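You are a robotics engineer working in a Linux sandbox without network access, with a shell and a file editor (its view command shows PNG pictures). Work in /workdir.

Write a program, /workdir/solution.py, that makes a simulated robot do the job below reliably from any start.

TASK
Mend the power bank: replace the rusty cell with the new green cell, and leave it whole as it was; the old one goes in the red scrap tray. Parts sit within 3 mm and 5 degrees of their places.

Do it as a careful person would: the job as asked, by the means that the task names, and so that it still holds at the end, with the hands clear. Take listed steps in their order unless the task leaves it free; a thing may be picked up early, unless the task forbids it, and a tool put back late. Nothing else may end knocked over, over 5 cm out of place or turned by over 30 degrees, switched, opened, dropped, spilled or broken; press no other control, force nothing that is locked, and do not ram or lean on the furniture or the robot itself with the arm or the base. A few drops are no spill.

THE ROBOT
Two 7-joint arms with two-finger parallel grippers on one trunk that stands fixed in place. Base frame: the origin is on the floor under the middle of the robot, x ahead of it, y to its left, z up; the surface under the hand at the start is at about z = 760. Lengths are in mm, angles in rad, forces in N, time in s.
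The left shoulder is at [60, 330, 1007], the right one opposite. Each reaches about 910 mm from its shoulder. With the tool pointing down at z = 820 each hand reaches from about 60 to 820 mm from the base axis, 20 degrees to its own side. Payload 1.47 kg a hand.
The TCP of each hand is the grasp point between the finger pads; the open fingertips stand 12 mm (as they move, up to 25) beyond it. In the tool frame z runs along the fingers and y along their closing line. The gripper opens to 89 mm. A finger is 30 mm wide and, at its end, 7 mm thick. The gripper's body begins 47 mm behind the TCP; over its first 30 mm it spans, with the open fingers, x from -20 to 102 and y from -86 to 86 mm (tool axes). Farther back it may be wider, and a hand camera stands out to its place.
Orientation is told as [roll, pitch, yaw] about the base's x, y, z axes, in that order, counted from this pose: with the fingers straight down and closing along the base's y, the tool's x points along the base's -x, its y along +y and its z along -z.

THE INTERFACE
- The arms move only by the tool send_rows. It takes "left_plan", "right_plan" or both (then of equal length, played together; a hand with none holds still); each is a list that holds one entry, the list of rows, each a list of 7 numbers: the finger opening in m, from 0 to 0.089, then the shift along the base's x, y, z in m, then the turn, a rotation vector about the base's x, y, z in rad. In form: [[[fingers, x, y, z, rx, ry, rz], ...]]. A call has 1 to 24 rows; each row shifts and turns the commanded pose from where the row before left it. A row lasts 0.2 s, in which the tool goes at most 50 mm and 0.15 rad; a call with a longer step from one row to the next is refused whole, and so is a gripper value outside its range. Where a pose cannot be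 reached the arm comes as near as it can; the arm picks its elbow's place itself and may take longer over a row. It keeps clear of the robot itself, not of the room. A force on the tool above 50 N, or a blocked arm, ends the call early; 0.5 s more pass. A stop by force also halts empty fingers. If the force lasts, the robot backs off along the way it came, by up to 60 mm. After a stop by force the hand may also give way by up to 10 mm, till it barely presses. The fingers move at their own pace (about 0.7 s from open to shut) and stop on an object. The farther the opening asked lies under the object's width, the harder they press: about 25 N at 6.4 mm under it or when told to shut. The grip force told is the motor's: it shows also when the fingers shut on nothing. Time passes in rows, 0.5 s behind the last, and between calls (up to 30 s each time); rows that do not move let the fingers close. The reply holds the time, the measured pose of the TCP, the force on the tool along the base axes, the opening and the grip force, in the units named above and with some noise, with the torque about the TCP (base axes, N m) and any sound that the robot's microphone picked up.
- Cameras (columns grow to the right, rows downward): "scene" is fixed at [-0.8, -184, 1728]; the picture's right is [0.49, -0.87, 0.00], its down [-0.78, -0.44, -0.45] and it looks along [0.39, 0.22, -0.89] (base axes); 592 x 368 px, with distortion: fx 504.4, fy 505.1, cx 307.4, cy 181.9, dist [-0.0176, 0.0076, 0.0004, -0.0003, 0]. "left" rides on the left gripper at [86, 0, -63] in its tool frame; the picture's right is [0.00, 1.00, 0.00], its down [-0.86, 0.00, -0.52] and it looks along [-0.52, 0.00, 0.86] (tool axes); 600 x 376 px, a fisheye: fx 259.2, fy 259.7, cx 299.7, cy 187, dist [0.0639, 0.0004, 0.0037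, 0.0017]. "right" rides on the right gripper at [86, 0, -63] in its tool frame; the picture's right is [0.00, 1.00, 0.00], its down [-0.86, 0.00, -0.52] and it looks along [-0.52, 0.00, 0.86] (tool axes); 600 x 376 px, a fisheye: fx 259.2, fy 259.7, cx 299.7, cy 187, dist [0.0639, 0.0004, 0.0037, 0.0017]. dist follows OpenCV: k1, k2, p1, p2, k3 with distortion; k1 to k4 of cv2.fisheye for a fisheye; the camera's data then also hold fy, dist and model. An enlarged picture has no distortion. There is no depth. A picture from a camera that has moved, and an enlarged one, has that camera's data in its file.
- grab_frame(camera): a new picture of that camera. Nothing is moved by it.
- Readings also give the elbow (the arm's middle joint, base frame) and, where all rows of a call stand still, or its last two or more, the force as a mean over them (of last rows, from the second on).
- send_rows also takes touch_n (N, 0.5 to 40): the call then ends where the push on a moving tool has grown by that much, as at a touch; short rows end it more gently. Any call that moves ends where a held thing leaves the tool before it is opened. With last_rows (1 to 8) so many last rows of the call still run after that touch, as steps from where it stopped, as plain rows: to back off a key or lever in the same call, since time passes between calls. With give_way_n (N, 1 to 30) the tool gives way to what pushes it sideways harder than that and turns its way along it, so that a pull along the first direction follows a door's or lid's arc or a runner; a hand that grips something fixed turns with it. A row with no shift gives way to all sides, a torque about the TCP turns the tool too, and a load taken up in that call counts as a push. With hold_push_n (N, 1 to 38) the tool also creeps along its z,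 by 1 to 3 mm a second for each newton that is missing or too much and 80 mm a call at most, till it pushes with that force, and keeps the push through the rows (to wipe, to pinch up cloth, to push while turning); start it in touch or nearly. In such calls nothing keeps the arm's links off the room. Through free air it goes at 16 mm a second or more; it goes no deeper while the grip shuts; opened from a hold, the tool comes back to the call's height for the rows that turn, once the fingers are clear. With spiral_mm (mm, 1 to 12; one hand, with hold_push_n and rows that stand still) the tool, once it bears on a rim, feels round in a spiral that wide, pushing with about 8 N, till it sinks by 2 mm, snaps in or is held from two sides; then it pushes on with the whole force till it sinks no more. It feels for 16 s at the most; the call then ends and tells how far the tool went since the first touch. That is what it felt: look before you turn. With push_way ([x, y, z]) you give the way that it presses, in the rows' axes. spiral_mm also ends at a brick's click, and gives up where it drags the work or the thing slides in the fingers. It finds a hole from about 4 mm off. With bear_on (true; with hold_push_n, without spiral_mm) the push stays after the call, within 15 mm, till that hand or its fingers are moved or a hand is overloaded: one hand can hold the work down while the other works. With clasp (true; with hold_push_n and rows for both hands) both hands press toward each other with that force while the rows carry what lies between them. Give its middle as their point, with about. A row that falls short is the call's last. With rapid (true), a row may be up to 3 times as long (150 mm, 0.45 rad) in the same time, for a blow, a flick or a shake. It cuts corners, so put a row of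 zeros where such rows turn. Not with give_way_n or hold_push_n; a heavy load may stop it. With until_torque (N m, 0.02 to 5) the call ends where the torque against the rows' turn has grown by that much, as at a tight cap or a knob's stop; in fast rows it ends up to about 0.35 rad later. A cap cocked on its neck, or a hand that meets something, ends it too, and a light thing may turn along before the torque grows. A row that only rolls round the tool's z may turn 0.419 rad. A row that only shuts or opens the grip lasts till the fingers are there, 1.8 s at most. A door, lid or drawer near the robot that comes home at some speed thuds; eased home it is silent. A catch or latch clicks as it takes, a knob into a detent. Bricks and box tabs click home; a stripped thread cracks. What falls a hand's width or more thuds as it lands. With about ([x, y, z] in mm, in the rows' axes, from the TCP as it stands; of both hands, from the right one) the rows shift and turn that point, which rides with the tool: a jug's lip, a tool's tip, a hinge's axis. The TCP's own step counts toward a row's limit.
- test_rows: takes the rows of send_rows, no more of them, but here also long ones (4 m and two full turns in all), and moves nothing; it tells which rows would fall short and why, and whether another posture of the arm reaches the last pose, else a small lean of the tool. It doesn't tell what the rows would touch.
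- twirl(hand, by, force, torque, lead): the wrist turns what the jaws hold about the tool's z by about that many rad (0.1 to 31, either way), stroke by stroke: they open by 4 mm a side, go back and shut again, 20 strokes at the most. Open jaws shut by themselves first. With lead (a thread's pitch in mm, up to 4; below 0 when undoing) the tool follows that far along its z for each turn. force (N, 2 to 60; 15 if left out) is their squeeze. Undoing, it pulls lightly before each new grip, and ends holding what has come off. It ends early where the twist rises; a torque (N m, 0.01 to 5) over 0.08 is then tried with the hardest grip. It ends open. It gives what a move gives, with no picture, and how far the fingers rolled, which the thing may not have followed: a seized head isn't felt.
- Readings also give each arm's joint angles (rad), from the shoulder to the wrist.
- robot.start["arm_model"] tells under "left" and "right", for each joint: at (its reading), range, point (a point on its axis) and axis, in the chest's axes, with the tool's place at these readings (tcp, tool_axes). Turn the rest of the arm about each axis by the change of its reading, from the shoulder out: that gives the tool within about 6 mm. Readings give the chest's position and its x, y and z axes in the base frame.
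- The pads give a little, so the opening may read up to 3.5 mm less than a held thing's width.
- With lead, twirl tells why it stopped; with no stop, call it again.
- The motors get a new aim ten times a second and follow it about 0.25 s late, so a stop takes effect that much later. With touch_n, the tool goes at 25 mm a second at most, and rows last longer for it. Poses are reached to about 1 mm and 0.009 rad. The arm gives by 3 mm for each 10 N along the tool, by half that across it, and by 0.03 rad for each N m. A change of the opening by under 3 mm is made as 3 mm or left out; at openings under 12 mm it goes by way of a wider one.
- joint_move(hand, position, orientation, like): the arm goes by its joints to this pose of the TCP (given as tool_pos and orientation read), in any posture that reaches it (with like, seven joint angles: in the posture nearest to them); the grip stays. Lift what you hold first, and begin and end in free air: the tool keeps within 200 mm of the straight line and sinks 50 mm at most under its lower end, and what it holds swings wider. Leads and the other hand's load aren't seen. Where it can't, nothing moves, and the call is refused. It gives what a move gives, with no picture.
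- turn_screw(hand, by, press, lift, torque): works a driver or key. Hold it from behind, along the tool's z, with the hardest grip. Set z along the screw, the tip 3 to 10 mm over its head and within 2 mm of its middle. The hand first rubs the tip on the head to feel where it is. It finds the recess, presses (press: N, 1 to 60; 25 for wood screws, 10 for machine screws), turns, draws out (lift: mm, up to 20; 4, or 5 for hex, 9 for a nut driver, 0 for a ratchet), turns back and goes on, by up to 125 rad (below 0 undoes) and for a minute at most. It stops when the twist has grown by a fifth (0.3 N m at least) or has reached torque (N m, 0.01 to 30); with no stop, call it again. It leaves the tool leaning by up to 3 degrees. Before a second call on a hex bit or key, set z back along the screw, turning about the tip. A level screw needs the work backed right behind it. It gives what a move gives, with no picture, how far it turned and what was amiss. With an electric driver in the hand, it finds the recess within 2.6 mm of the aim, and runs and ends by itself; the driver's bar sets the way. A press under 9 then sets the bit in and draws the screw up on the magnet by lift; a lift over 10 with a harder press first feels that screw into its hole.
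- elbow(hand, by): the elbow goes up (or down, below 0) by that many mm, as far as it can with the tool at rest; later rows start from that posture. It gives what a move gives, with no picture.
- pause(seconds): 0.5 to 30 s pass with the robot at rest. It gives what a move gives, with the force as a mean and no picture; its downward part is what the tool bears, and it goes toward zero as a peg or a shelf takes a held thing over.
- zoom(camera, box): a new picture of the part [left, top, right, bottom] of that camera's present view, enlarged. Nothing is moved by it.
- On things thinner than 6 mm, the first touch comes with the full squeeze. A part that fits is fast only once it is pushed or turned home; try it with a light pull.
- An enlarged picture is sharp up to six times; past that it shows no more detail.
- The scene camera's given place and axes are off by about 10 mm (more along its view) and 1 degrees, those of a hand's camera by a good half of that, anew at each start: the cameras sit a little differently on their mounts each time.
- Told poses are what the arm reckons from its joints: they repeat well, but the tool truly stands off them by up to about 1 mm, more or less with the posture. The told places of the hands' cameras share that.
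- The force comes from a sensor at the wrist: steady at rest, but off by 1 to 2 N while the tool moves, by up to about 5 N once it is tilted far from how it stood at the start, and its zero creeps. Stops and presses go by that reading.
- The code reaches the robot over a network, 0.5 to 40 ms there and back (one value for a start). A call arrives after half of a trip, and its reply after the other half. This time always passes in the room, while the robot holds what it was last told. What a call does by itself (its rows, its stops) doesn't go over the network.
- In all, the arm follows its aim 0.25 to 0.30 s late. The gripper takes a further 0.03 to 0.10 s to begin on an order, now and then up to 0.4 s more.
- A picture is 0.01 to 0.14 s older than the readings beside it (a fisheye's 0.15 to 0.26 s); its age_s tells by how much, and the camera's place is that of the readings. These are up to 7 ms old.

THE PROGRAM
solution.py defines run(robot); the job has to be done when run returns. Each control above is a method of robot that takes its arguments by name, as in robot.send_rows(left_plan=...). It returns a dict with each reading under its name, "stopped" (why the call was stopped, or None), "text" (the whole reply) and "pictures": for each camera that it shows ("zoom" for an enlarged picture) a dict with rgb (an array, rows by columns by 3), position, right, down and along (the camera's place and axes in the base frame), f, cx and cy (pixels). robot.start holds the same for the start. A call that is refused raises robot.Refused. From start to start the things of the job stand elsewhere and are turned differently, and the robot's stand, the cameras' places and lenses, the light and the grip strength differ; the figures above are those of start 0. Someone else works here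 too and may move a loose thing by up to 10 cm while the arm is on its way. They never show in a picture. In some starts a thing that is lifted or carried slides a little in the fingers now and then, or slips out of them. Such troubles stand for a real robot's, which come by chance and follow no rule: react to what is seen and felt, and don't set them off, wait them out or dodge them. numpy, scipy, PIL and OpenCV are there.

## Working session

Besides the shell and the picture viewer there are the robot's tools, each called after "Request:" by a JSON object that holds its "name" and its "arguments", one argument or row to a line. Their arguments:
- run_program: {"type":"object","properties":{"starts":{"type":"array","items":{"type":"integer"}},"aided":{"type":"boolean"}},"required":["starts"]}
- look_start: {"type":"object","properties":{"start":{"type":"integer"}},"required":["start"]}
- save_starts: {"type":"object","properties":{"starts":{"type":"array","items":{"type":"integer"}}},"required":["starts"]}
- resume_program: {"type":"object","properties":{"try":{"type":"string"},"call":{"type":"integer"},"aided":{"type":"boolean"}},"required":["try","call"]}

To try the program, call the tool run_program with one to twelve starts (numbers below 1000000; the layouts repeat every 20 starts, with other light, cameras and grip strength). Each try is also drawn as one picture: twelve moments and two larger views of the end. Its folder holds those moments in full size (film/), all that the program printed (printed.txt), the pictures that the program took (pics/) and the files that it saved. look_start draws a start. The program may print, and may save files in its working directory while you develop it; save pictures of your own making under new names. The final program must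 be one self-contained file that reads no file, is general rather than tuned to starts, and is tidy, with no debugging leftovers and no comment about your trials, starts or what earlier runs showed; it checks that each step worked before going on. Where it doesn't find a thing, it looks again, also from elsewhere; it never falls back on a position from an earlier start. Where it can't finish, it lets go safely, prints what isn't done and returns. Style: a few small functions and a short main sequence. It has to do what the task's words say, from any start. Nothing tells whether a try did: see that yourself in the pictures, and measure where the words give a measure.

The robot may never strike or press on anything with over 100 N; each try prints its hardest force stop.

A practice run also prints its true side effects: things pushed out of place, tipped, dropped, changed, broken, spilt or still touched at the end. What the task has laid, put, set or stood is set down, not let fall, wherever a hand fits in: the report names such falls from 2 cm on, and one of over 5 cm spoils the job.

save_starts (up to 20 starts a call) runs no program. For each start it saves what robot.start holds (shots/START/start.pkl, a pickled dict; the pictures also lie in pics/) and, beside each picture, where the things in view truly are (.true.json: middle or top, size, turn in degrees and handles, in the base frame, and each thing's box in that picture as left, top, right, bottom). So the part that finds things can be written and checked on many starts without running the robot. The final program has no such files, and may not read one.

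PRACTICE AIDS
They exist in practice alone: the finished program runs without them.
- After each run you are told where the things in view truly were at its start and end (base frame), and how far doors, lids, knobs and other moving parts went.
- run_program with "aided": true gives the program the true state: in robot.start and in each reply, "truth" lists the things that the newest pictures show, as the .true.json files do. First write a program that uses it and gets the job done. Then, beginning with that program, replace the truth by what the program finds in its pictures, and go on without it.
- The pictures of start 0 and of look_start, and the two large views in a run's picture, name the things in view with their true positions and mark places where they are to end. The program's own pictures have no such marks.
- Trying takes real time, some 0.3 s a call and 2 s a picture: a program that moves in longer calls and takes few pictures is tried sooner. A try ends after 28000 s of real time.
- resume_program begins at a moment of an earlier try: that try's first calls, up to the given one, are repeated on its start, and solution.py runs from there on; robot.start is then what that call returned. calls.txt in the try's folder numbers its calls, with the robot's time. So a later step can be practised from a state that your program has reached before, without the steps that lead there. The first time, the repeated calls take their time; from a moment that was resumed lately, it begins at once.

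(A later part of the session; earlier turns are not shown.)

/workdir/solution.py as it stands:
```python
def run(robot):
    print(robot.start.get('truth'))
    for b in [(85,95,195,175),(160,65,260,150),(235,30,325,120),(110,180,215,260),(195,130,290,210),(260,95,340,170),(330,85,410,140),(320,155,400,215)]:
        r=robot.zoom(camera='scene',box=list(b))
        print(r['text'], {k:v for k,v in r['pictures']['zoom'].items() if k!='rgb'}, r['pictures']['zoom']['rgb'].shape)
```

Request:
{"name": "run_program", "arguments": {
  "starts": [18],
  "aided": true
}}

```text
start 18: the program ran to its end; ended at 0 s after 8 calls; force stops 0; side effects: none; picture: runs/002_start18/film.png
truly, at the start (base frame, mm): power bank case middle [599.0, -92.0, 773.0], turned -89.0 degrees; green cell middle [497.0, 122.0, 769.0], turned 143.0 degrees; power bank lid middle [599.0, -92.0, 780.0], turned -89.0 degrees; red scrap tray top [487.0, 275.0, 764.0], turned -101.0 degrees; cell rest middle [481.0, 40.0, 766.0], turned -112.0 degrees; leaflet middle [654.0, 240.0, 893.0], turned -90.0 degrees; red scrap tray middle [487.0, 275.0, 772.0], turned -101.0 degrees; suction cup middle [800.0, -110.0, 781.0], turned 90.0 degrees
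truly, at the end (base frame, mm): power bank case middle [599.0, -92.0, 773.0], turned -89.0 degrees; green cell middle [497.0, 122.0, 769.0], turned 143.0 degrees; power bank lid middle [599.0, -92.0, 780.0], turned -89.0 degrees; red scrap tray top [487.0, 275.0, 764.0], turned -101.0 degrees; cell rest middle [481.0, 40.0, 766.0], turned -112.0 degrees; leaflet middle [654.0, 240.0, 893.0], turned -90.0 degrees; red scrap tray middle [487.0, 275.0, 772.0], turned -101.0 degrees; suction cup middle [800.0, -110.0, 781.0], turned 90.0 degrees
'name': 'suction cup', 'centre': [800.0, -110.0, 781.0], 'size': [38.0, 38.0, 42.0], 'yaw': 90.0, 'tilt': 0, 'foot_top_z': [760.0, 802.0]}]
4.65 times; it has an f, cx and cy of its own {'position': array([  54.6,  631.3, 1413.5]), 'right': array([-0.6891, -0.7247,  0.    ]), 'down': array([-0.4886,  0.4646, -0.7385]), 'along': array([ 0.5352, -0.5089, -0.6742]), 'f': 2347.7, 'cx': 1076.8, 'cy': 405.5, 'age_s': 0.062} (373, 592, 3)
4.38 times; it has an f, cx and cy of its own {'position': array([  54.6,  631.3, 1413.5]), 'right': array([-0.6891, -0.7247,  0.    ]), 'down': array([-0.4886,  0.4646, -0.7385]), 'along': array([ 0.5352, -0.5089, -0.6742]), 'f': 2210.0, 'cx': 723.5, 'cy': 512.6, 'age_s': 0.082} (373, 592, 3)
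4.14 times; it has an f, cx and cy of its own {'position': array([  54.6,  631.3, 1413.5]), 'right': array([-0.6891, -0.7247,  0.    ]), 'down': array([-0.4886,  0.4646, -0.7385]), 'along': array([ 0.5352, -0.5089, -0.6742]), 'f': 2087.6, 'cx': 409.6, 'cy': 628.9, 'age_s': 0.112} (373, 592, 3)
4.66 times; it has an f, cx and cy of its own {'position': array([  54.6,  631.3, 1413.5]), 'right': array([-0.6891, -0.7247,  0.    ]), 'down': array([-0.4886,  0.4646, -0.7385]), 'along': array([ 0.5352, -0.5089, -0.6742]), 'f': 2350.2, 'cx': 972.3, 'cy': 9.0, 'age_s': 0.085} (373, 592, 3)
4.66 times; it has an f, cx and cy of its own {'position': array([  54.6,  631.3, 1413.5]), 'right': array([-0.6891, -0.7247,  0.    ]), 'down': array([-0.4886,  0.4646, -0.7385]), 'along': array([ 0.5352, -0.5089, -0.6742]), 'f': 2352.7, 'cx': 598.8, 'cy': 242.0, 'age_s': 0.105} (373, 592, 3)
4.98 times; it has an f, cx and cy of its own {'position': array([  54.6,  631.3, 1413.5]), 'right': array([-0.6891, -0.7247,  0.    ]), 'down': array([-0.4886,  0.4646, -0.7385]), 'along': array([ 0.5352, -0.5089, -0.6742]), 'f': 2509.4, 'cx': 332.7, 'cy': 432.1, 'age_s': 0.068} (373, 592, 3)
6.77 times; it has an f, cx and cy of its own {'position': array([  54.6,  631.3, 1413.5]), 'right': array([-0.6891, -0.7247,  0.    ]), 'down': array([-0.4886,  0.4646, -0.7385]), 'along': array([ 0.5352, -0.5089, -0.6742]), 'f': 3415.3, 'cx': -128.6, 'cy': 656.3, 'age_s': 0.098} (373, 592, 3)
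6.22 times; it has an f, cx and cy of its own {'position': array([  54.6,  631.3, 1413.5]), 'right': array([-0.6891, -0.7247,  0.    ]), 'down': array([-0.4886,  0.4646, -0.7385]), 'along': array([ 0.5352, -0.5089, -0.6742]), 'f': 3135.8, 'cx': -31.5, 'cy': 167.3, 'age_s': 0.061} (373, 592, 3)
```

```bash
cd /workdir; ls -R runs/002_start18; cat runs/002_start18/printed.txt | head -c 2500; cat > mont.py <<'E'
import sys
from PIL import Image, ImageDraw
out=sys.argv[1]; n=int(sys.argv[2]); fs=sys.argv[3:]
ims=[Image.open(f).convert('RGB') for f in fs]
w=max(i.width for i in ims);h=max(i.height for i in ims)
M=Image.new('RGB',(w*n,h*((len(ims)+n-1)//n)))
for k,i in enumerate(ims):
    ImageDraw.Draw(i).text((2,2),fs[k].split('/')[-1],fill=(255,255,0))
    M.paste(i,(w*(k%n),h*(k//n)))
M.save(out)
E
python3 mont.py pics/m.png 3 runs/002_start18/pics/*zoom*.png
```

```text
runs/002_start18:
calls.txt
film
film.png
pics
printed.txt
solution.py

runs/002_start18/film:
00_0s.png
01_0s.png
02_0s.png
03_0s.png
04_0s.png
05_0s.png
06_0s.png
07_0s.png
08_0s.png
09_0s.png
10_0s.png
11_0s.png

runs/002_start18/pics:
000_left.json
000_left.png
000_right.json
000_right.png
000_scene.json
000_scene.png
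001_zoom.json
001_zoom.png
002_zoom.json
002_zoom.png
003_zoom.json
003_zoom.png
004_zoom.json
004_zoom.png
005_zoom.json
005_zoom.png
006_zoom.json
006_zoom.png
007_zoom.json
007_zoom.png
008_zoom.json
008_zoom.png
[{'name': 'power bank case', 'centre': [599.0, -92.0, 773.0], 'size': [112.0, 58.0, 26.0], 'yaw': -89.0, 'tilt': 0, 'foot_top_z': [760.0, 786.0]}, {'name': 'green cell', 'centre': [497.0, 122.0, 769.0], 'size': [64.0, 18.0, 18.0], 'yaw': 143.0, 'tilt': 0, 'foot_top_z': [760.0, 778.0]}, {'name': 'power bank lid', 'centre': [599.0, -92.0, 780.0], 'size': [112.0, 58.0, 21.0], 'yaw': -89.0, 'tilt': 0, 'foot_top_z': [770.0, 791.0]}, {'name': 'red scrap tray', 'top': [487.0, 275.0, 764.0], 'size': [124.0, 79.0], 'yaw': -101.0}, {'name': 'cell rest', 'centre': [481.0, 40.0, 766.0], 'size': [84.0, 40.0, 12.0], 'yaw': -112.0, 'tilt': 0, 'foot_top_z': [760.0, 772.0]}, {'name': 'leaflet', 'centre': [654.0, 240.0, 893.0], 'size': [420.0, 193.0, 265.0], 'yaw': -90.0, 'tilt': 0, 'foot_top_z': [760.0, 1025.0]}, {'name': 'red scrap tray', 'centre': [487.0, 275.0, 772.0], 'size': [130.0, 85.0, 24.0], 'yaw': -101.0, 'tilt': 0, 'foot_top_z': [760.0, 784.0]}, {'name': 'suction cup', 'centre': [800.0, -110.0, 781.0], 'size': [38.0, 38.0, 42.0], 'yaw': 90.0, 'tilt': 0, 'foot_top_z': [760.0, 802.0]}]
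4.65 times; it has an f, cx and cy of its own {'position': array([  54.6,  631.3, 1413.5]), 'right': array([-0.6891, -0.7247,  0.    ]), 'down': array([-0.4886,  0.4646, -0.7385]), 'along': array([ 0.5352, -0.5089, -0.6742]), 'f': 2347.7, 'cx': 1076.8, 'cy': 405.5, 'age_s': 0.062} (373, 592, 3)
4.38 times; it has an f, cx and cy of its own {'position': array([  54.6,  631.3, 1413.5]), 'right': array([-0.6891, -0.7247,  0.    ]), 'down': array([-0.4886,  0.4646, -0.7385]), 'along': array([ 0.5352, -0.5089, -0.6742]), 'f': 2210.0, 'cx': 723.5, 'cy': 512.6, 'age_s': 0.082} (373, 592, 3)
4.14 times; it has an f, cx and cy of its own {'position': array([  54.6,  631.3, 1413.5]), 'right': array([-0.6891, -0.7247,  0.    ]), 'down': array([-0.4886,  0.4646, -0.7385]), 'along': array([ 0.5352, -0.5089, -0.6742]), 'f': 2087.6, 'cx': 409.6, 'cy': 628.9, 'age_s': 0.112} (373, 592, 3)
4.66 times; it has an f, cx and cy of its own {'position': array([  54.6,  631.3, 1413.5]), 'right': array([-0.6891, -0.7247,  0.    ]), 'down': array([-0.4886,  0.4646, -0.7385]), 'along': array([ 0.5352, -0.5089, -0.6742]), 'f': 2350.2, 'cx': 972.3, 'cy': 9.0, 'age_s': 0.085} (373, 592, 3)
4.66 times; it has an f, cx and cy of its own {'position': array([  54.6,  631.3, 1413.5]), 'right': array([-0.6891, -0.7247,  0.    ]), 'down': array([-0.4886,  0.4646, -0.7385]), 'along': array([ 0.5352, -0.5089, -0.6742]), 
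```

View /workdir/pics/m.png

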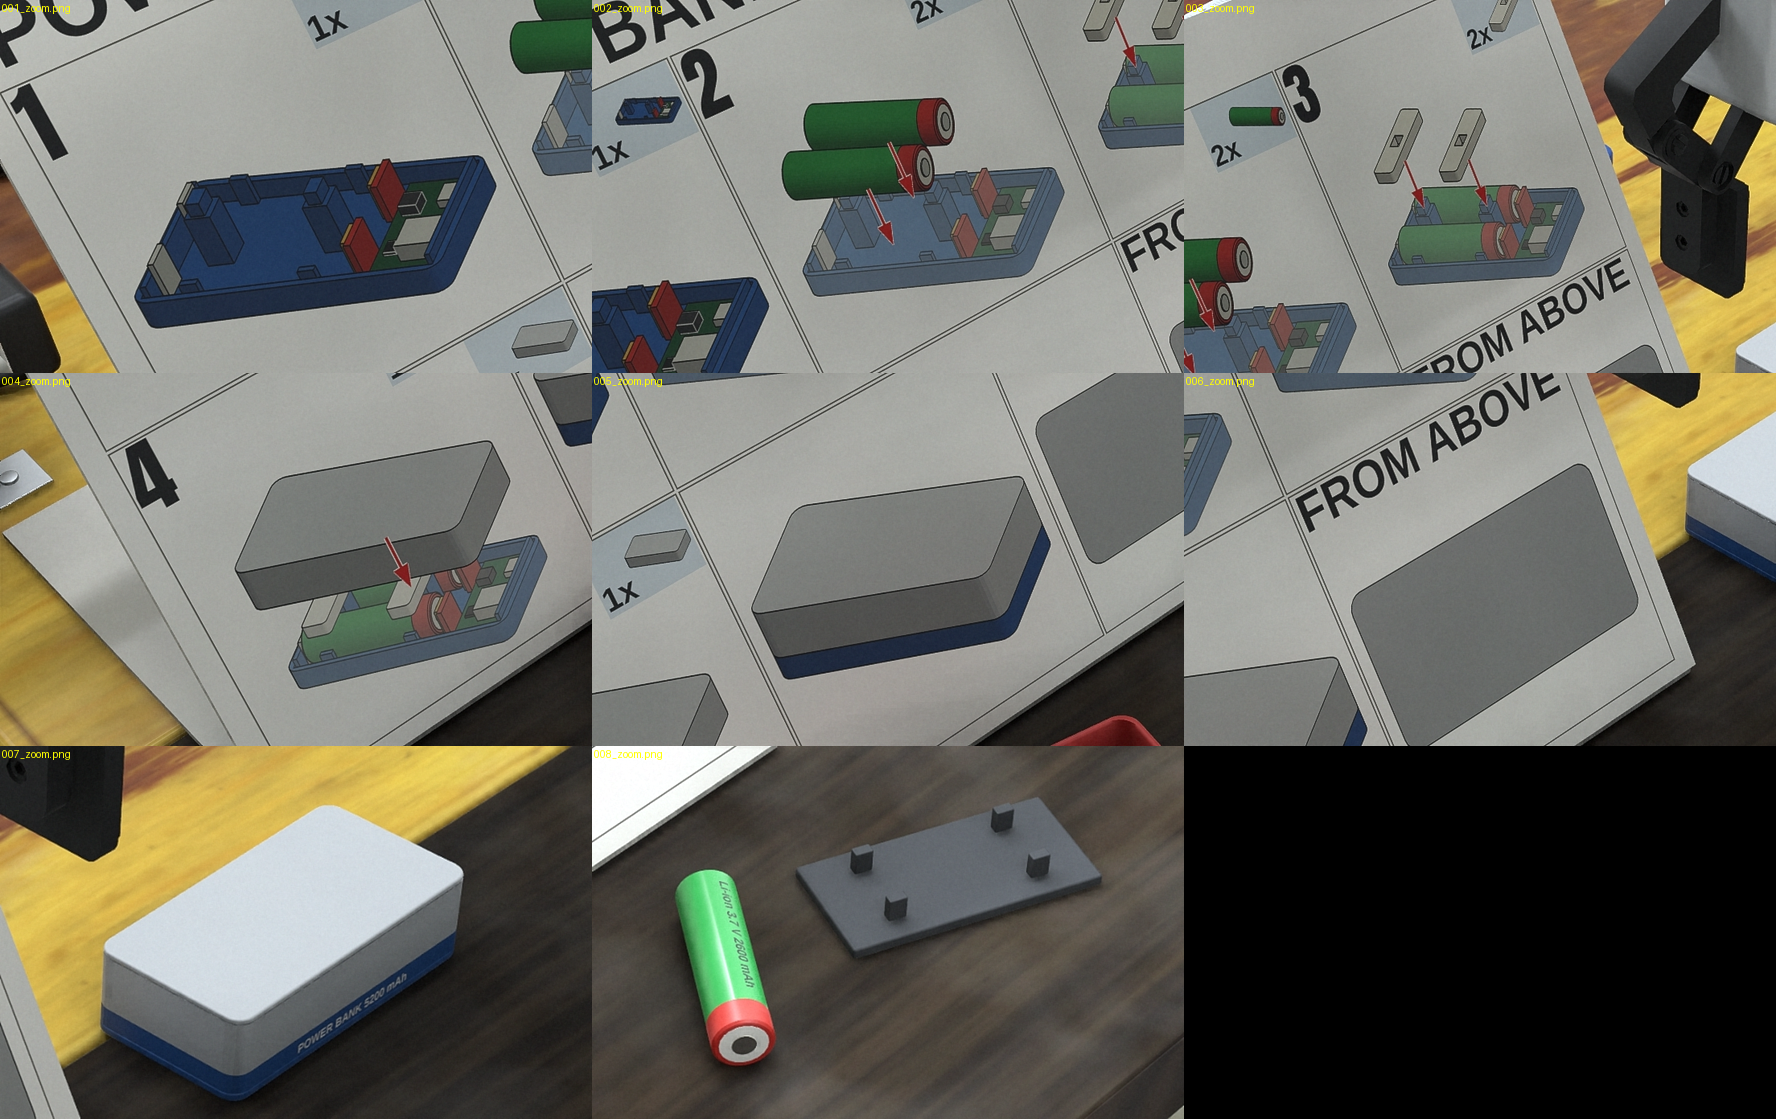

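```bash
mkdir -p /workdir/dev; cd /workdir; cat > dev/lib.py <<'E'
import numpy as np, cv2
from scipy.spatial.transform import Rotation as Rot
R0=np.diag([-1.,1,-1])
def Rz(a): return Rot.from_rotvec([0,0,a]).as_matrix()
def down(yaw): return Rz(yaw)@R0
class Bot:
    def __init__(s,robot):
        s.r=robot; s.last=dict(robot.start); s.grip={h:min(89,robot.start[h+'_opening']) for h in('left','right')}
        s.T={}; s.note(robot.start)
    def note(s,r):
        for k,v in r.items():
            if k!='pictures': s.last[k]=v
        for t in r.get('truth') or []:
            if 'centre' in t: s.T[t['name']]=t
        return r
    def pos(s,h): return np.array(s.last[h+'_tool_pos'],float)
    def rot(s,h): return Rot.from_euler('xyz',s.last[h+'_orientation']).as_matrix()@R0
    def show(s,h,tag=''):
        L=s.last
        snd=[l for l in L['text'].split('\n') if not l.startswith(('left_','right_','chest','time'))]
        print(tag,h,'t',L['time'],L[h+'_tool_pos'],L[h+'_orientation'],'F',L[h+'_force'],'M',L[h+'_moment'],'op',L[h+'_opening'],L[h+'_grip_force'],'j7',L[h+'_joint angles'][6],snd)
    def send(s,h,rows,**k):
        for i in range(0,len(rows),24):
            r=s.note(s.r.send_rows(**{h+'_plan':[[[float(x) for x in w] for w in rows[i:i+24]]]},**k))
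            if r['stopped']: break
        return r
    def move(s,h,p=None,R=None,g=None,step=40,rs=0.14,spin=None,**k):
        if g is not None: s.grip[h]=g
        d=np.zeros(3) if p is None else np.array(p,float)-s.pos(h)
        w=np.zeros(3) if R is None else Rot.from_matrix(R@s.rot(h).T).as_rotvec()
        if spin is not None: w=np.array([0,0,spin])
        n=max(1,int(np.ceil(max(np.linalg.norm(d)/step,np.linalg.norm(w)/rs))))
        return s.send(h,[[s.grip[h]/1000,*(d/1000/n),*(w/n)]]*n,**k)
    def rel(s,h,d,**k): return s.move(h,s.pos(h)+np.array(d,float),**k)
    def fingers(s,h,g,n=1):
        s.grip[h]=g
        return s.send(h,[[g/1000,0,0,0,0,0,0]]*n)
    def grab(s,c): return s.note(s.r.grab_frame(camera=c))['pictures'][c]
    def zoom(s,c,box): return s.note(s.r.zoom(camera=c,box=[int(x) for x in box]))['pictures']['zoom']
def project(cam,P):
    P=np.atleast_2d(P)-cam['position']
    x,y,z=P@cam['right'],P@cam['down'],P@cam['along']
    if cam.get('model')=='fisheye':
        r=np.hypot(x,y)+1e-9; t=np.arctan2(r,z); k=cam['dist']
        td=t*(1+k[0]*t**2+k[1]*t**4+k[2]*t**6+k[3]*t**8); u,v=td*x/r,td*y/r
    else: u,v=x/z,y/z
    return np.c_[cam['f']*u+cam['cx'],cam.get('fy',cam['f'])*v+cam['cy']]
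def zoom_at(b,c,P,half):
    cam=b.grab(c); u,v=project(cam,P)[0]
    return b.zoom(c,[u-half*1.6,v-half,u+half*1.6,v+half])
E
cat > dev/mk.sh <<'E'
#!/bin/bash
cat /workdir/dev/lib.py "$1" > /workdir/solution.py
E
chmod +x dev/mk.sh
cat > dev/e1.py <<'E'
def run(robot):
    b=Bot(robot); h='right'
    c=b.T['power bank case']; C=np.array(c['centre']); yaw=np.radians(c['yaw'])%np.pi
    b.move(h,[C[0],C[1],900],down(yaw)); b.show(h,'above'); print(b.last['text']); print(b.last.keys())
    b.grab(h)
    r=b.move(h,[C[0],C[1],830]); print(r['pictures'].keys()); b.grab(h)
    b.move(h,[C[0],C[1],797]); b.show(h,'at')
    b.fingers(h,50); b.show(h,'grip'); b.grab(h); zoom_at(b,'scene',C,30)
    for i in range(6):
        b.rel(h,[0,0,3],step=1); b.show(h,'lift')
    b.grab(h); zoom_at(b,'scene',C,30)
    print(b.T['power bank case'],b.T['power bank lid'])
E
dev/mk.sh dev/e1.py
```

```text
(no output)
```

Request:
{"name": "run_program", "arguments": {
  "starts": [2],
  "aided": true
}}

```text
start 2: the program ran to its end; ended at 12 s after 18 calls; force stops 0; side effects: none; picture: runs/003_start2/film.png
truly, at the start (base frame, mm): power bank case middle [462.0, -157.0, 773.0], turned -93.0 degrees; green cell middle [572.0, -263.0, 769.0], turned -76.0 degrees; power bank lid middle [462.0, -157.0, 780.0], turned -93.0 degrees; red scrap tray top [414.0, 172.0, 764.0], turned -78.0 degrees; cell rest middle [457.0, -8.0, 766.0], turned -98.0 degrees; red scrap tray middle [414.0, 172.0, 772.0], turned -78.0 degrees; leaflet middle [604.0, 190.0, 893.0], turned -90.0 degrees; suction cup middle [750.0, -160.0, 781.0], turned 90.0 degrees
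truly, at the end (base frame, mm): power bank case middle [462.0, -157.0, 773.0], turned -93.0 degrees; green cell middle [572.0, -263.0, 769.0], turned -76.0 degrees; power bank lid middle [462.0, -157.0, 780.0], turned -93.0 degrees; red scrap tray top [414.0, 172.0, 764.0], turned -78.0 degrees; cell rest middle [457.0, -8.0, 766.0], turned -98.0 degrees; suction cup middle [750.0, -160.0, 781.0], turned 90.0 degrees; red scrap tray middle [414.0, 172.0, 772.0], turned -78.0 degrees; leaflet middle [604.0, 190.0, 893.0], turned -90.0 degrees; warming plate middle [785.0, 100.0, 794.0], turned 90.0 degrees
], [0.0, 0.0, 1.0]]
dict_keys(['stopped', 'text', 'time', 'left_tool_pos', 'left_orientation', 'left_force', 'left_moment', 'left_opening', 'left_grip_force', 'left_joint angles', 'left_elbow', 'right_tool_pos', 'right_orientation', 'right_force', 'right_moment', 'right_opening', 'right_grip_force', 'right_joint angles', 'right_elbow', 'chest position', 'chest axes', 'truth', 'pictures', 'arm_model', 'right hand out of reach, approached as far as the arm can', "right joints allow a turn about the tool's z of"])
dict_keys([])
at right t 4.3 [460.4, -172.4, 878.2] [0.005, 0.003, 1.227] F [0.3, 0.1, -0.1] M [0.02, 0.06, 0.02] op 88.8 0.1 j7 -3.063 ['right hand out of reach, approached as far as the arm can: row 1 (row 1: joint 2, 7 at its end (1 is at the shoulder); short by 12.0 mm and 0.0 rad)', "right joints allow a turn about the tool's z of: [6.109, 0.0]"]
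grip right t 5.4 [460.2, -172.5, 878.1] [0.003, 0.005, 1.227] F [0.2, 0.1, -0.1] M [-0.01, 0.02, -0.01] op 49.9 0.0 j7 -3.063 ["right joints allow a turn about the tool's z of: [6.109, 0.0]"]
lift right t 6.7 [460.6, -172.8, 880.4] [0.003, 0.005, 1.227] F [0.0, -0.2, -0.2] M [0.03, 0.0, 0.0] op 49.9 0.1 j7 -3.058 ["right joints allow a turn about the tool's z of: [6.109, 0.0]"]
lift right t 7.8 [460.4, -172.9, 883.9] [0.003, 0.005, 1.227] F [-0.1, 0.1, 0.0] M [-0.02, -0.01, -0.01] op 49.9 0.0 j7 -3.054 ["right joints allow a turn about the tool's z of: [6.109, 0.0]"]
lift right t 9.0 [460.2, -172.8, 887.0] [0.003, 0.005, 1.227] F [0.0, -0.1, 0.4] M [0.01, 0.0, 0.01] op 49.9 0.1 j7 -3.058 ["right joints allow a turn about the tool's z of: [6.109, 0.0]"]
lift right t 10.1 [460.2, -172.5, 889.8] [0.003, 0.005, 1.227] F [0.1, 0.0, -0.5] M [0.0, 0.01, 0.0] op 49.9 0.1 j7 -3.058 ["right joints allow a turn about the tool's z of: [6.283, 0.0]"]
lift right t 11.2 [460.2, -172.7, 893.0] [0.003, 0.005, 1.227] F [-0.1, -0.2, -0.3] M [0.03, 0.0, -0.01] op 49.9 0.1 j7 -3.056 ["right joints allow a turn about the tool's z of: [6.283, 0.0]"]
lift right t 12.4 [460.0, -172.7, 896.4] [0.003, 0.005, 1.227] F [0.1, -0.1, -0.2] M [0.03, 0.01, -0.01] op 49.9 0.0 j7 -3.054 ["right joints allow a turn about the tool's z of: [6.283, 0.0]"]
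{'name': 'power bank case', 'centre': [462.0, -157.0, 773.0], 'size': [112.0, 58.0, 26.0], 'yaw': -93.0, 'tilt': 0, 'foot_top_z': [760.0, 787.0]} {'name': 'power bank lid', 'centre': [462.0, -157.0, 780.0], 'size': [112.0, 58.0, 21.0], 'yaw': -93.0, 'tilt': 0, 'foot_top_z': [770.0, 791.0]}
```

```bash
cd /workdir; head -30 runs/003_start2/printed.txt; cat runs/003_start2/calls.txt | cut -c1-200; python3 -c "
import pickle,numpy as np
for s in range(20):
    d=pickle.load(open(f'shots/{s}/start.pkl','rb'))
    print(s,d['left_joint angles'],d['right_joint angles'],d['left_orientation'],d['right_orientation'],d['chest position'],d['chest axes'][0], d['arm_model']['left']['point'][0], d['arm_model']['right']['point'][0])
"
```

```text
above right t 2.8 [462.9, -183.3, 921.9] [0.0, -0.001, 1.236] F [0.1, -0.4, -0.4] M [0.05, 0.02, -0.01] op 88.8 0.0 j7 -3.061 ['right hand out of reach, approached as far as the arm can: row 10 (row 10: joint 2, 7 at its end (1 is at the shoulder); short by 17.0 mm and 0.14 rad)', "right joints allow a turn about the tool's z of: [6.109, 0.0]"]
time: 2.8
left_tool_pos: [388.0, 57.1, 1078.9]
left_orientation: [-0.002, -0.002, 0.002]
left_force: [0.0, -0.1, -0.1]
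left_moment: [0.02, 0.0, 0.0]
left_opening: 88.8
left_grip_force: 0.0
left_joint angles: [0.637, -0.18, 0.051, 1.913, 0.01, 1.405, -2.454]
left_elbow: [57.8, 327.9, 1305.1]
right_tool_pos: [462.9, -183.3, 921.9]
right_orientation: [0.0, -0.001, 1.236]
right_force: [0.1, -0.4, -0.4]
right_moment: [0.05, 0.02, -0.01]
right_opening: 88.8
right_grip_force: 0.0
right_joint angles: [2.536, -2.021, -0.81, 2.131, -1.63, 2.429, -3.061]
right_elbow: [312.0, -458.0, 911.8]
right hand out of reach, approached as far as the arm can: row 10 (row 10: joint 2, 7 at its end (1 is at the shoulder); short by 17.0 mm and 0.14 rad)
right joints allow a turn about the tool's z of: [6.109, 0.0]
chest position: [-0.0, -0.1, 1007.1]
chest axes: [[1.0, 0.0001, 0.0], [-0.0001, 1.0, 0.0], [0.0, 0.0, 1.0]]
dict_keys(['stopped', 'text', 'time', 'left_tool_pos', 'left_orientation', 'left_force', 'left_moment', 'left_opening', 'left_grip_force', 'left_joint angles', 'left_elbow', 'right_tool_pos', 'right_orientation', 'right_force', 'right_moment', 'right_opening', 'right_grip_force', 'right_joint angles', 'right_elbow', 'chest position', 'chest axes', 'truth', 'pictures', 'arm_model', 'right hand out of reach, approached as far as the arm can', "right joints allow a turn about the tool's z of"])
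dict_keys([])
at right t 4.3 [460.4, -172.4, 878.2] [0.005, 0.003, 1.227] F [0.3, 0.1, -0.1] M [0.02, 0.06, 0.02] op 88.8 0.1 j7 -3.063 ['right hand out of reach, approached as far as the arm can: row 1 (row 1: joint 2, 7 at its end (1 is at the shoulder); short by 12.0 mm and 0.0 rad)', "right joints allow a turn about the tool's z of: [6.109, 0.0]"]
grip right t 5.4 [460.2, -172.5, 878.1] [0.003, 0.005, 1.227] F [0.2, 0.1, -0.1] M [-0.01, 0.02, -0.01] op 49.9 0.0 j7 -3.063 ["right joints allow a turn about the tool's z of: [6.109, 0.0]"]
lift right t 6.7 [460.6, -172.8, 880.4] [0.003, 0.005, 1.227] F [0.0, -0.2, -0.2] M [0.03, 0.0, 0.0] op 49.9 0.1 j7 -3.058 ["right joints allow a turn about the tool's z of: [6.109, 0.0]"]
lift right t 7.8 [460.4, -172.9, 883.9] [0.003, 0.005, 1.227] F [-0.1, 0.1, 0.0] M [-0.02, -0.01, -0.01] op 49.9 0.0 j7 -3.054 ["right joints allow a turn about the tool's z of: [6.109, 0.0]"]
lift right t 9.0 [460.2, -172.8, 887.0] [0.003, 0.005, 1.227] F [0.0, -0.1, 0.4] M [0.01, 0.0, 0.01] op 49.9 0.1 j7 -3.058 ["right joints allow a turn about the tool's z of: [6.109, 0.0]"]
lift right t 10.1 [460.2, -172.5, 889.8] [0.003, 0.005, 1.227] F [0.1, 0.0, -0.5] M [0.0, 0.01, 0.0] op 49.9 0.1 j7 -3.058 ["right joints allow a turn about the tool's z of: [6.283, 0.0]"]
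1 2.8 s send_rows
2 2.8 s grab_frame
3 3.5 s send_rows
4 3.5 s grab_frame
5 4.3 s send_rows
6 5.4 s send_rows
7 5.5 s grab_frame
8 5.5 s grab_frame
9 5.5 s zoom
10 6.7 s send_rows
11 7.8 s send_rows
12 9.0 s send_rows
13 10.1 s send_rows
14 11.2 s send_rows
15 12.4 s send_rows
16 12.4 s grab_frame
17 12.4 s grab_frame
18 12.5 s zoom
0 [0.532, 0.194, 0.202, 1.693, -0.04, 1.258, -2.398] [-1.299, -0.372, 0.853, 2.175, 0.295, 1.23, 2.56] [0.0, 0.0, 0.0] [0.0, 0.0, 0.0] [0.0, 0.1, 1007.0] [1.0, 0.0004, 0.0] [60.0, 330.0, 0.0] [60.0, -330.0, 0.0]
1 [0.635, -0.18, 0.054, 1.965, 0.01, 1.354, -2.456] [1.187, -0.469, -0.937, 2.115, -0.384, 1.335, -2.744] [-0.002, -0.002, 0.0] [0.0, 0.0, 0.0] [-0.0, -0.2, 1007.0] [1.0, 0.0004, 0.0] [60.0, 330.0, 0.0] [60.0, -330.0, 0.0]
2 [0.637, -0.18, 0.051, 1.913, 0.01, 1.405, -2.454] [1.236, -0.442, -1.005, 2.101, -0.384, 1.306, -2.759] [-0.002, -0.002, 0.003] [0.0, -0.002, 0.002] [-0.0, -0.1, 1007.1] [1.0, 0.0004, 0.0] [60.0, 330.0, 0.0] [60.0, -330.0, 0.0]
3 [0.627, 0.229, 0.127, 1.628, -0.03, 1.285, -2.384] [-1.325, -0.415, 0.817, 2.194, 0.316, 1.255, 2.487] [-0.002, 0.0, 0.0] [0.002, 0.0, 0.002] [0.1, 0.2, 1007.1] [1.0, 0.0004, 0.0] [60.0, 330.0, 0.0] [60.0, -330.0, 0.0]
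4 [0.675, -0.291, -0.262, 2.206, -0.079, 1.22, -2.69] [1.878, -0.632, -1.506, 1.751, -0.637, 1.463, -2.672] [0.0, 0.0, 0.0] [0.0, -0.002, -0.003] [0.1, -0.2, 1006.9] [1.0, 0.0, 0.0] [60.0, 330.0, 0.0] [60.0, -330.0, 0.0]
5 [0.325, 0.325, 0.37, 1.504, -0.119, 1.335, -2.438] [-1.339, -0.405, 0.855, 2.159, 0.318, 1.274, 2.52] [0.0, 0.0, 0.0] [0.0, 0.0, 0.0] [0.2, -0.1, 1007.3] [1.0, 0.0004, 0.0] [60.0, 330.0, 0.0] [60.0, -330.0, 0.0]
6 [0.454, 0.065, 0.187, 1.803, -0.014, 1.272, -2.499] [-1.051, -0.494, 0.742, 2.08, 0.326, 1.445, 2.723] [0.0, -0.004, 0.0] [-0.003, 0.0, 0.004] [0.1, 0.1, 1007.0] [1.0, 0.0, 0.0] [60.0, 330.0, 0.0] [60.0, -330.0, 0.0]
7 [0.489, -0.051, 0.065, 1.934, 0.002, 1.258, -2.592] [1.105, -0.721, -0.829, 2.246, -0.513, 1.449, -2.655] [0.0, -0.002, 0.0] [0.0, 0.0, 0.0] [0.1, 0.1, 1007.0] [1.0, 0.0004, 0.0] [60.0, 330.0, 0.0] [60.0, -330.0, 0.0]
8 [0.421, 0.136, 0.274, 1.742, -0.038, 1.271, -2.436] [1.279, -0.792, -0.689, 2.138, -0.473, 1.658, -2.433] [0.0, 0.0, 0.0] [0.0, 0.0, 0.0] [0.1, -0.1, 1007.0] [1.0, 0.0004, 0.0] [60.0, 330.0, 0.0] [60.0, -330.0, 0.0]
9 [0.773, 0.096, 0.094, 1.539, -0.009, 1.506, -2.274] [-1.206, -0.328, 0.754, 2.073, 0.232, 1.316, 2.602] [0.0, 0.0, 0.0] [0.002, -0.002, 0.0] [-0.1, -0.1, 1007.1] [1.0, 0.0004, 0.0] [60.0, 330.0, 0.0] [60.0, -330.0, 0.0]
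10 [0.414, 0.073, 0.223, 1.868, -0.017, 1.203, -2.499] [1.386, -0.407, -1.206, 2.049, -0.398, 1.267, -2.808] [0.0, 0.0, 0.0] [0.0, 0.0, 0.002] [0.3, 0.1, 1007.0] [1.0, 0.0004, 0.0] [60.0, 330.0, 0.0] [60.0, -330.0, 0.0]
11 [0.871, -0.276, -0.199, 1.995, -0.054, 1.417, -2.452] [1.379, -0.621, -0.815, 2.187, -0.442, 1.422, -2.41] [0.0, 0.0, 0.0] [0.001, -0.002, 0.003] [0.0, -0.2, 1006.9] [1.0, 0.0004, 0.0] [60.0, 330.0, 0.0] [60.0, -330.0, 0.0]
12 [0.552, 0.164, 0.159, 1.504, -0.026, 1.475, -2.429] [-1.408, -0.459, 0.859, 2.121, 0.351, 1.347, 2.456] [0.0, 0.0, 0.002] [0.0, 0.0, 0.001] [-0.1, -0.0, 1007.1] [1.0, 0.0004, 0.0] [60.0, 330.0, 0.0] [60.0, -330.0, 0.0]
13 [0.443, 0.086, 0.218, 1.684, -0.021, 1.372, -2.478] [-1.363, -0.398, 0.899, 2.101, 0.319, 1.309, 2.553] [0.0, -0.001, 0.0] [0.0, 0.0, 0.0] [0.1, 0.1, 1006.8] [1.0, 0.0004, 0.0] [60.0, 330.0, 0.0] [60.0, -330.0, 0.0]
14 [1.152, -0.391, -0.653, 2.135, -0.243, 1.33, -2.546] [0.756, -0.237, -0.086, 1.967, -0.021, 1.412, -2.464] [0.002, -0.002, 0.002] [0.0, 0.0, 0.0] [-0.0, -0.0, 1007.0] [1.0, 0.0, 0.0] [60.0, 330.0, 0.0] [60.0, -330.0, 0.0]
15 [0.565, -0.099, 0.164, 1.778, 0.016, 1.463, -2.416] [-1.285, -0.295, 0.948, 2.128, 0.257, 1.201, 2.688] [0.0, 0.0, 0.0] [0.0, 0.0, 0.002] [0.2, -0.1, 1006.9] [1.0, 0.0004, 0.0] [60.0, 330.0, 0.0] [60.0, -330.0, 0.0]
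16 [0.576, -0.182, 0.108, 1.988, 0.019, 1.335, -2.464] [-1.051, -0.19, 0.737, 2.0, 0.133, 1.286, 2.779] [0.0, 0.0, 0.002] [0.0, 0.0, 0.002] [-0.1, -0.1, 1006.8] [1.0, 0.0004, 0.0] [60.0, 330.0, 0.0] [60.0, -330.0, 0.0]
17 [0.625, 0.225, 0.127, 1.623, -0.03, 1.295, -2.382] [-1.098, -0.75, 0.56, 2.48, 0.38, 1.347, 2.386] [0.0, 0.0, 0.002] [0.0, 0.0, 0.0] [-0.0, 0.1, 1007.2] [1.0, 0.0004, 0.0] [60.0, 330.0, 0.0] [60.0, -330.0, 0.0]
18 [0.703, -0.199, -0.229, 2.035, -0.047, 1.302, -2.648] [1.454, -0.367, -0.909, 2.171, -0.305, 1.216, -2.457] [0.002, 0.0, 0.002] [0.002, 0.0, 0.002] [0.0, 0.0, 1006.9] [1.0, 0.0004, 0.0] [60.0, 330.0, 0.0] [60.0, -330.0, 0.0]
19 [1.059, -0.367, -0.377, 2.044, -0.133, 1.442, -2.417] [1.429, -0.529, -0.846, 2.122, -0.394, 1.403, -2.416] [0.0, 0.0, 0.0] [0.0, -0.002, -0.001] [-0.1, -0.0, 1007.1] [1.0, 0.0004, 0.0] [60.0, 330.0, 0.0] [60.0, -330.0, 0.0]
```

View /workdir/runs/003_start2/film.png

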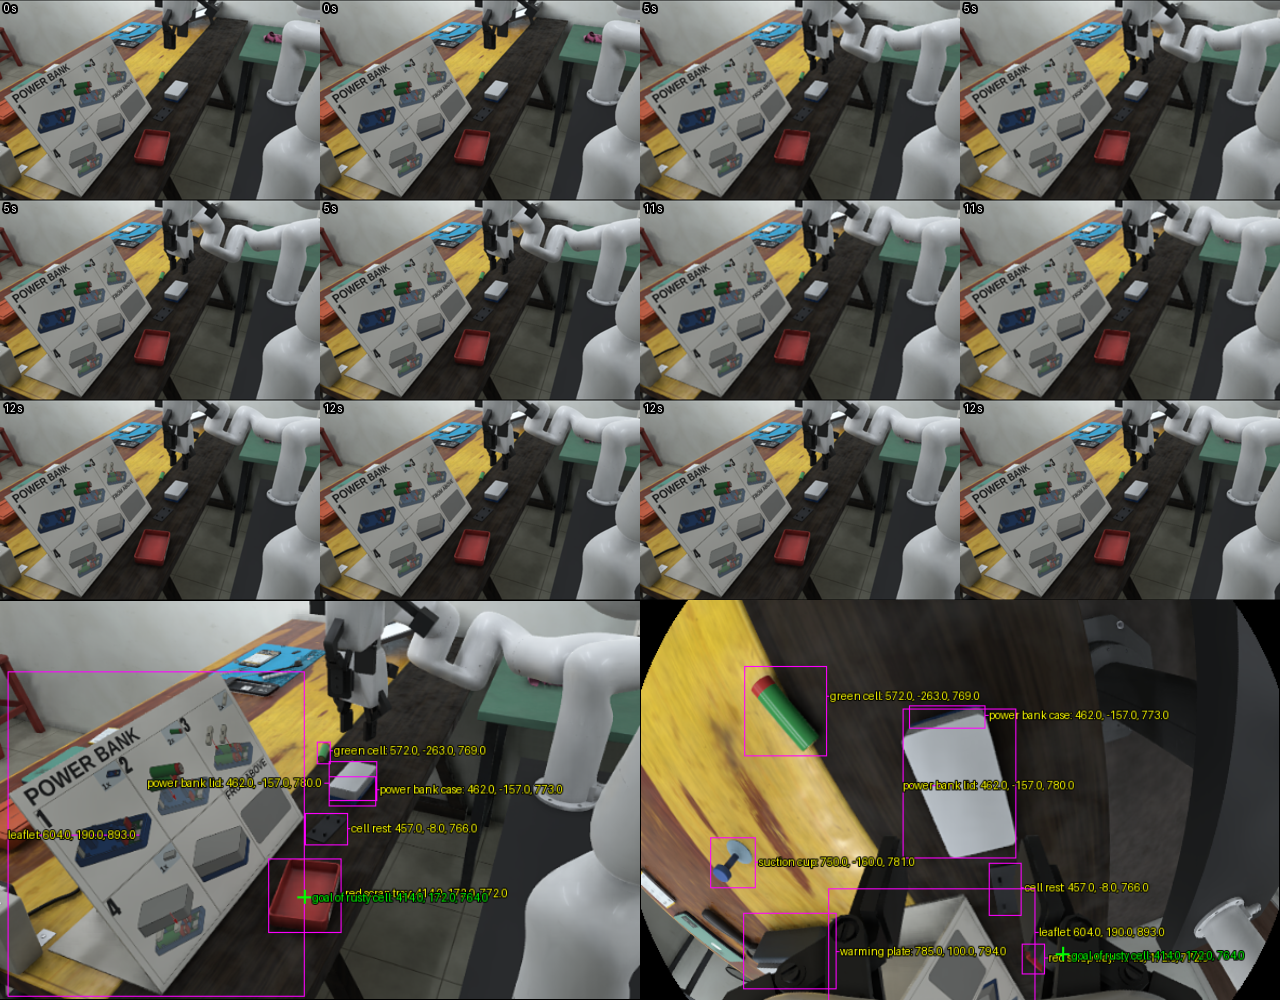

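```bash
cd /workdir; cat >> dev/lib.py <<'E'
def wrap(a): return (a+np.pi)%(2*np.pi)-np.pi
def yaw_of(R): M=R@R0; return np.arctan2(M[1,0],M[0,0])
def azim(h,p):
    s=1 if h=='left' else -1
    return np.arctan2(p[1]-330*s,p[0]-60)
def j7_at(b,h,p,turn):
    s=1 if h=='left' else -1
    return b.last[h+'_joint angles'][6]+s*(turn-(azim(h,p)-azim(h,b.pos(h))))
def goto(b,h,p,yaw,g=None,**k):
    t=wrap(yaw-yaw_of(b.rot(h)))
    t=min([t,t-2*np.pi,t+2*np.pi],key=lambda t:abs(j7_at(b,h,p,t)))
    if abs(t)>0.5: b.move(h,p,spin=t,g=g,rs=0.14,**k)
    return b.move(h,p,down(yaw),g=g,**k)
E
sed -i 's/b.move(h,\[C\[0\],C\[1\],900\],down(yaw)); b.show(h,.above.); print(b.last\[.text.\]); print(b.last.keys())/goto(b,h,[C[0],C[1],950],yaw); b.show(h,"above"); print(b.last[h+"_joint angles"],b.last[h+"_elbow"])/' dev/e1.py; dev/mk.sh dev/e1.py
```

```text
(no output)
```

Request:
{"name": "run_program", "arguments": {
  "starts": [2],
  "aided": true
}}

```text
start 2: the program ran to its end; ended at 20 s after 20 calls; force stops 0; side effects: bank lid is still touched; picture: runs/004_start2/film.png
truly, at the start (base frame, mm): power bank case middle [462.0, -157.0, 773.0], turned -93.0 degrees; green cell middle [572.0, -263.0, 769.0], turned -76.0 degrees; power bank lid middle [462.0, -157.0, 780.0], turned -93.0 degrees; red scrap tray top [414.0, 172.0, 764.0], turned -78.0 degrees; cell rest middle [457.0, -8.0, 766.0], turned -98.0 degrees; red scrap tray middle [414.0, 172.0, 772.0], turned -78.0 degrees; leaflet middle [604.0, 190.0, 893.0], turned -90.0 degrees; suction cup middle [750.0, -160.0, 781.0], turned 90.0 degrees
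truly, at the end (base frame, mm): power bank case middle [462.0, -157.0, 791.0], turned -93.0 degrees; green cell middle [572.0, -263.0, 769.0], turned -76.0 degrees; power bank lid middle [462.0, -157.0, 798.0], turned -93.0 degrees; red scrap tray top [414.0, 172.0, 764.0], turned -78.0 degrees; cell rest middle [457.0, -8.0, 766.0], turned -98.0 degrees; suction cup middle [750.0, -160.0, 781.0], turned 90.0 degrees; red scrap tray middle [414.0, 172.0, 772.0], turned -78.0 degrees; leaflet middle [604.0, 190.0, 893.0], turned -90.0 degrees; warming plate middle [785.0, 100.0, 794.0], turned 90.0 degrees
above right t 8.9 [462.0, -157.1, 949.7] [-0.001, 0.003, 1.525] F [0.0, -0.3, -0.1] M [0.04, -0.01, 0.0] op 88.8 0.1 j7 2.051 ["right joints allow a turn about the tool's z of: [0.873, -5.061]"]
[0.716, -0.089, -0.3, 2.187, -0.037, 1.04, 2.051] [88.1, -326.1, 1302.9]
dict_keys([])
at right t 10.8 [462.4, -157.5, 797.5] [-0.001, 0.005, 1.525] F [0.0, 0.1, 0.0] M [0.0, -0.01, 0.0] op 88.8 0.1 j7 1.937 ["right joints allow a turn about the tool's z of: [1.745, -5.236]"]
grip right t 12.5 [462.1, -157.5, 797.3] [0.0, 0.005, 1.525] F [0.4, 0.1, -0.2] M [0.0, 0.05, 0.0] op 57.9 21.9 j7 1.936 ["right joints allow a turn about the tool's z of: [1.745, -5.236]"]
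lift right t 13.7 [461.4, -156.9, 800.1] [-0.001, 0.005, 1.525] F [-0.2, 0.1, -1.3] M [-0.01, -0.03, 0.0] op 57.9 21.9 j7 1.944 ["right joints allow a turn about the tool's z of: [1.745, -5.236]"]
lift right t 14.8 [461.8, -157.2, 803.0] [0.0, 0.005, 1.525] F [-0.3, -0.1, -2.0] M [-0.03, -0.01, -0.02] op 57.9 22.4 j7 1.946 ["right joints allow a turn about the tool's z of: [1.745, -5.061]"]
lift right t 16.0 [461.8, -157.4, 806.2] [-0.001, 0.005, 1.525] F [0.1, 0.2, -1.3] M [-0.03, 0.02, 0.0] op 57.9 22.3 j7 1.95 ["right joints allow a turn about the tool's z of: [1.745, -5.061]"]
lift right t 17.1 [461.9, -157.5, 809.8] [0.0, 0.005, 1.525] F [-0.1, -0.2, -2.0] M [0.02, -0.01, 0.0] op 57.9 22.3 j7 1.955 ["right joints allow a turn about the tool's z of: [1.745, -5.061]"]
lift right t 18.3 [462.5, -157.4, 812.0] [-0.001, 0.005, 1.525] F [0.6, 0.2, -1.7] M [-0.05, 0.08, 0.0] op 57.9 22.6 j7 1.957 ["right joints allow a turn about the tool's z of: [1.745, -5.061]"]
lift right t 19.4 [461.8, -157.8, 815.2] [0.0, 0.005, 1.525] F [-0.1, 0.2, -1.9] M [-0.03, -0.02, -0.01] op 57.9 22.1 j7 1.962 ["right joints allow a turn about the tool's z of: [1.745, -5.061]"]
{'name': 'power bank case', 'centre': [462.0, -157.0, 791.0], 'size': [112.0, 58.0, 26.0], 'yaw': -93.0, 'tilt': 0, 'foot_top_z': [778.0, 804.0]} {'name': 'power bank lid', 'centre': [462.0, -157.0, 798.0], 'size': [112.0, 58.0, 21.0], 'yaw': -93.0, 'tilt': 0, 'foot_top_z': [788.0, 809.0]}
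```

```bash
cd /workdir; ls runs/004_start2/pics/*.png; python3 mont.py pics/m.png 3 runs/004_start2/pics/00[1-9]*.png runs/004_start2/pics/01*.png
```

```text
runs/004_start2/pics/000_left.png
runs/004_start2/pics/000_right.png
runs/004_start2/pics/000_scene.png
runs/004_start2/pics/005_right.png
runs/004_start2/pics/007_right.png
runs/004_start2/pics/011_right.png
runs/004_start2/pics/012_scene.png
runs/004_start2/pics/013_zoom.png
runs/004_start2/pics/021_right.png
runs/004_start2/pics/022_scene.png
runs/004_start2/pics/023_zoom.png
```

View /workdir/pics/m.png

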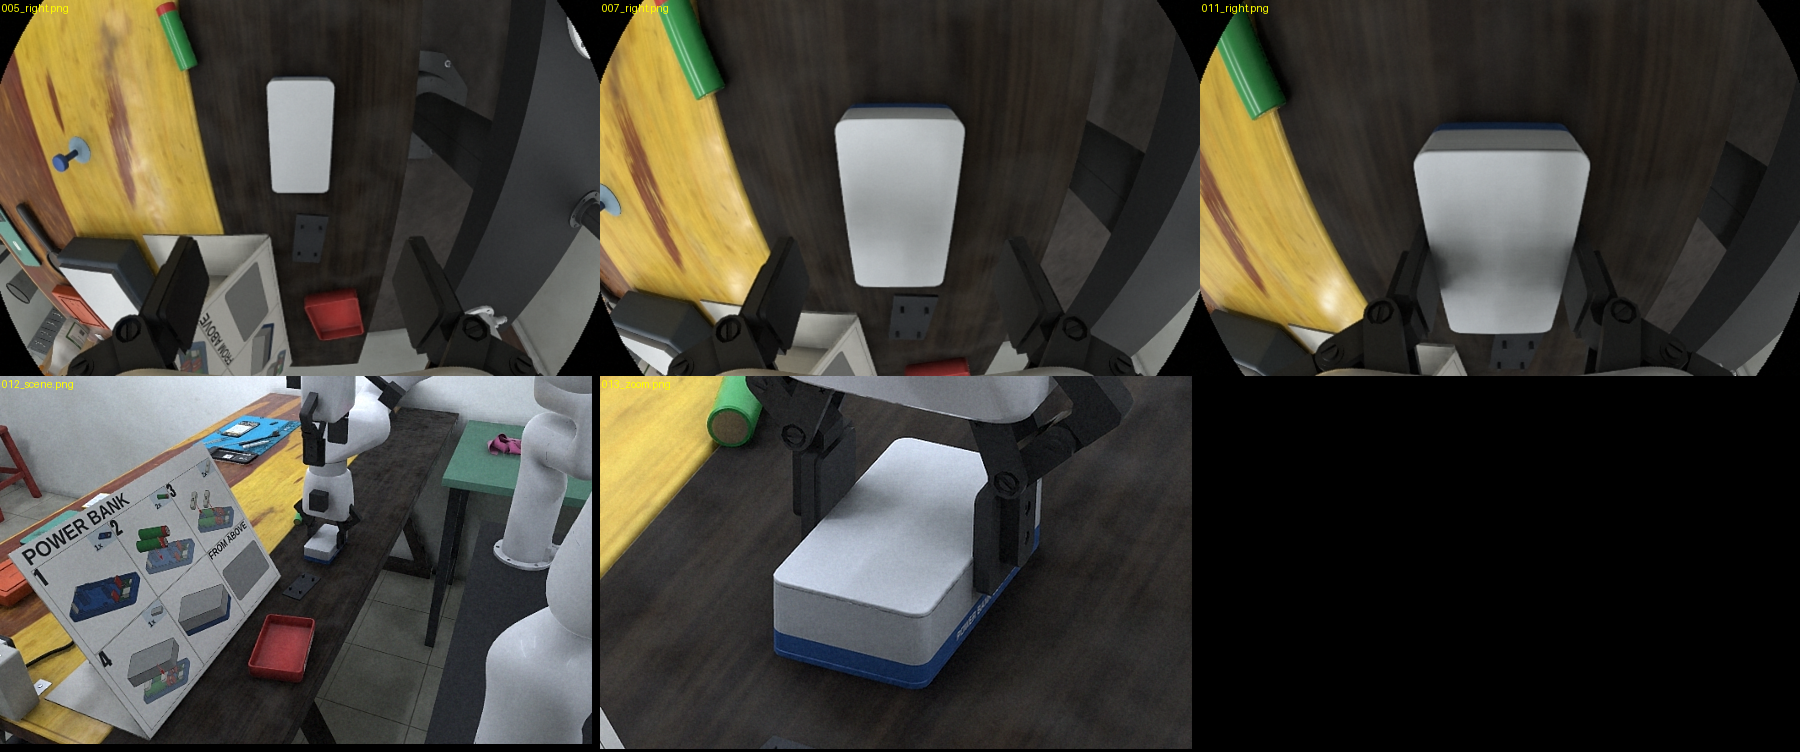

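```bash
cd /workdir; cat >> dev/lib.py <<'E'
def lean(yaw,t): return Rz(yaw)@Rot.from_rotvec([0,-t,0]).as_matrix()@R0
E
cat > dev/e2.py <<'E'
def run(robot):
    b=Bot(robot); h='right'
    c=b.T['power bank case']; C=np.array(c['centre']); yaw=np.radians(c['yaw'])%np.pi
    u=np.array([np.cos(yaw),np.sin(yaw),0])
    goto(b,h,[C[0],C[1]-150,950],yaw)
    for g in (88,70,58,45,30,18,0):
        b.move(h,[C[0],C[1]-150,795],g=g); b.fingers(h,g)
        b.rel(h,[0,0,-30],step=1.5,touch_n=2); b.show(h,'touch %d'%g)
        b.rel(h,[0,0,10])
    b.move(h,[C[0],C[1]-150,850],g=75)
    b.move(h,[C[0],C[1],850])
    for z in (800,795,790,785):
        b.move(h,[C[0],C[1],z]); b.fingers(h,50,3); b.show(h,'grip'); b.fingers(h,0,3); b.show(h,'grip0'); b.fingers(h,70)
    b.move(h,[C[0],C[1],850])
    b.move(h,[C[0]-0,C[1]-130,850]); b.move(h,[C[0]-0,C[1]-110,805],lean(yaw,0.3))
    zoom_at(b,h,C-56*u,40)
E
dev/mk.sh dev/e2.py
```

```text
(no output)
```

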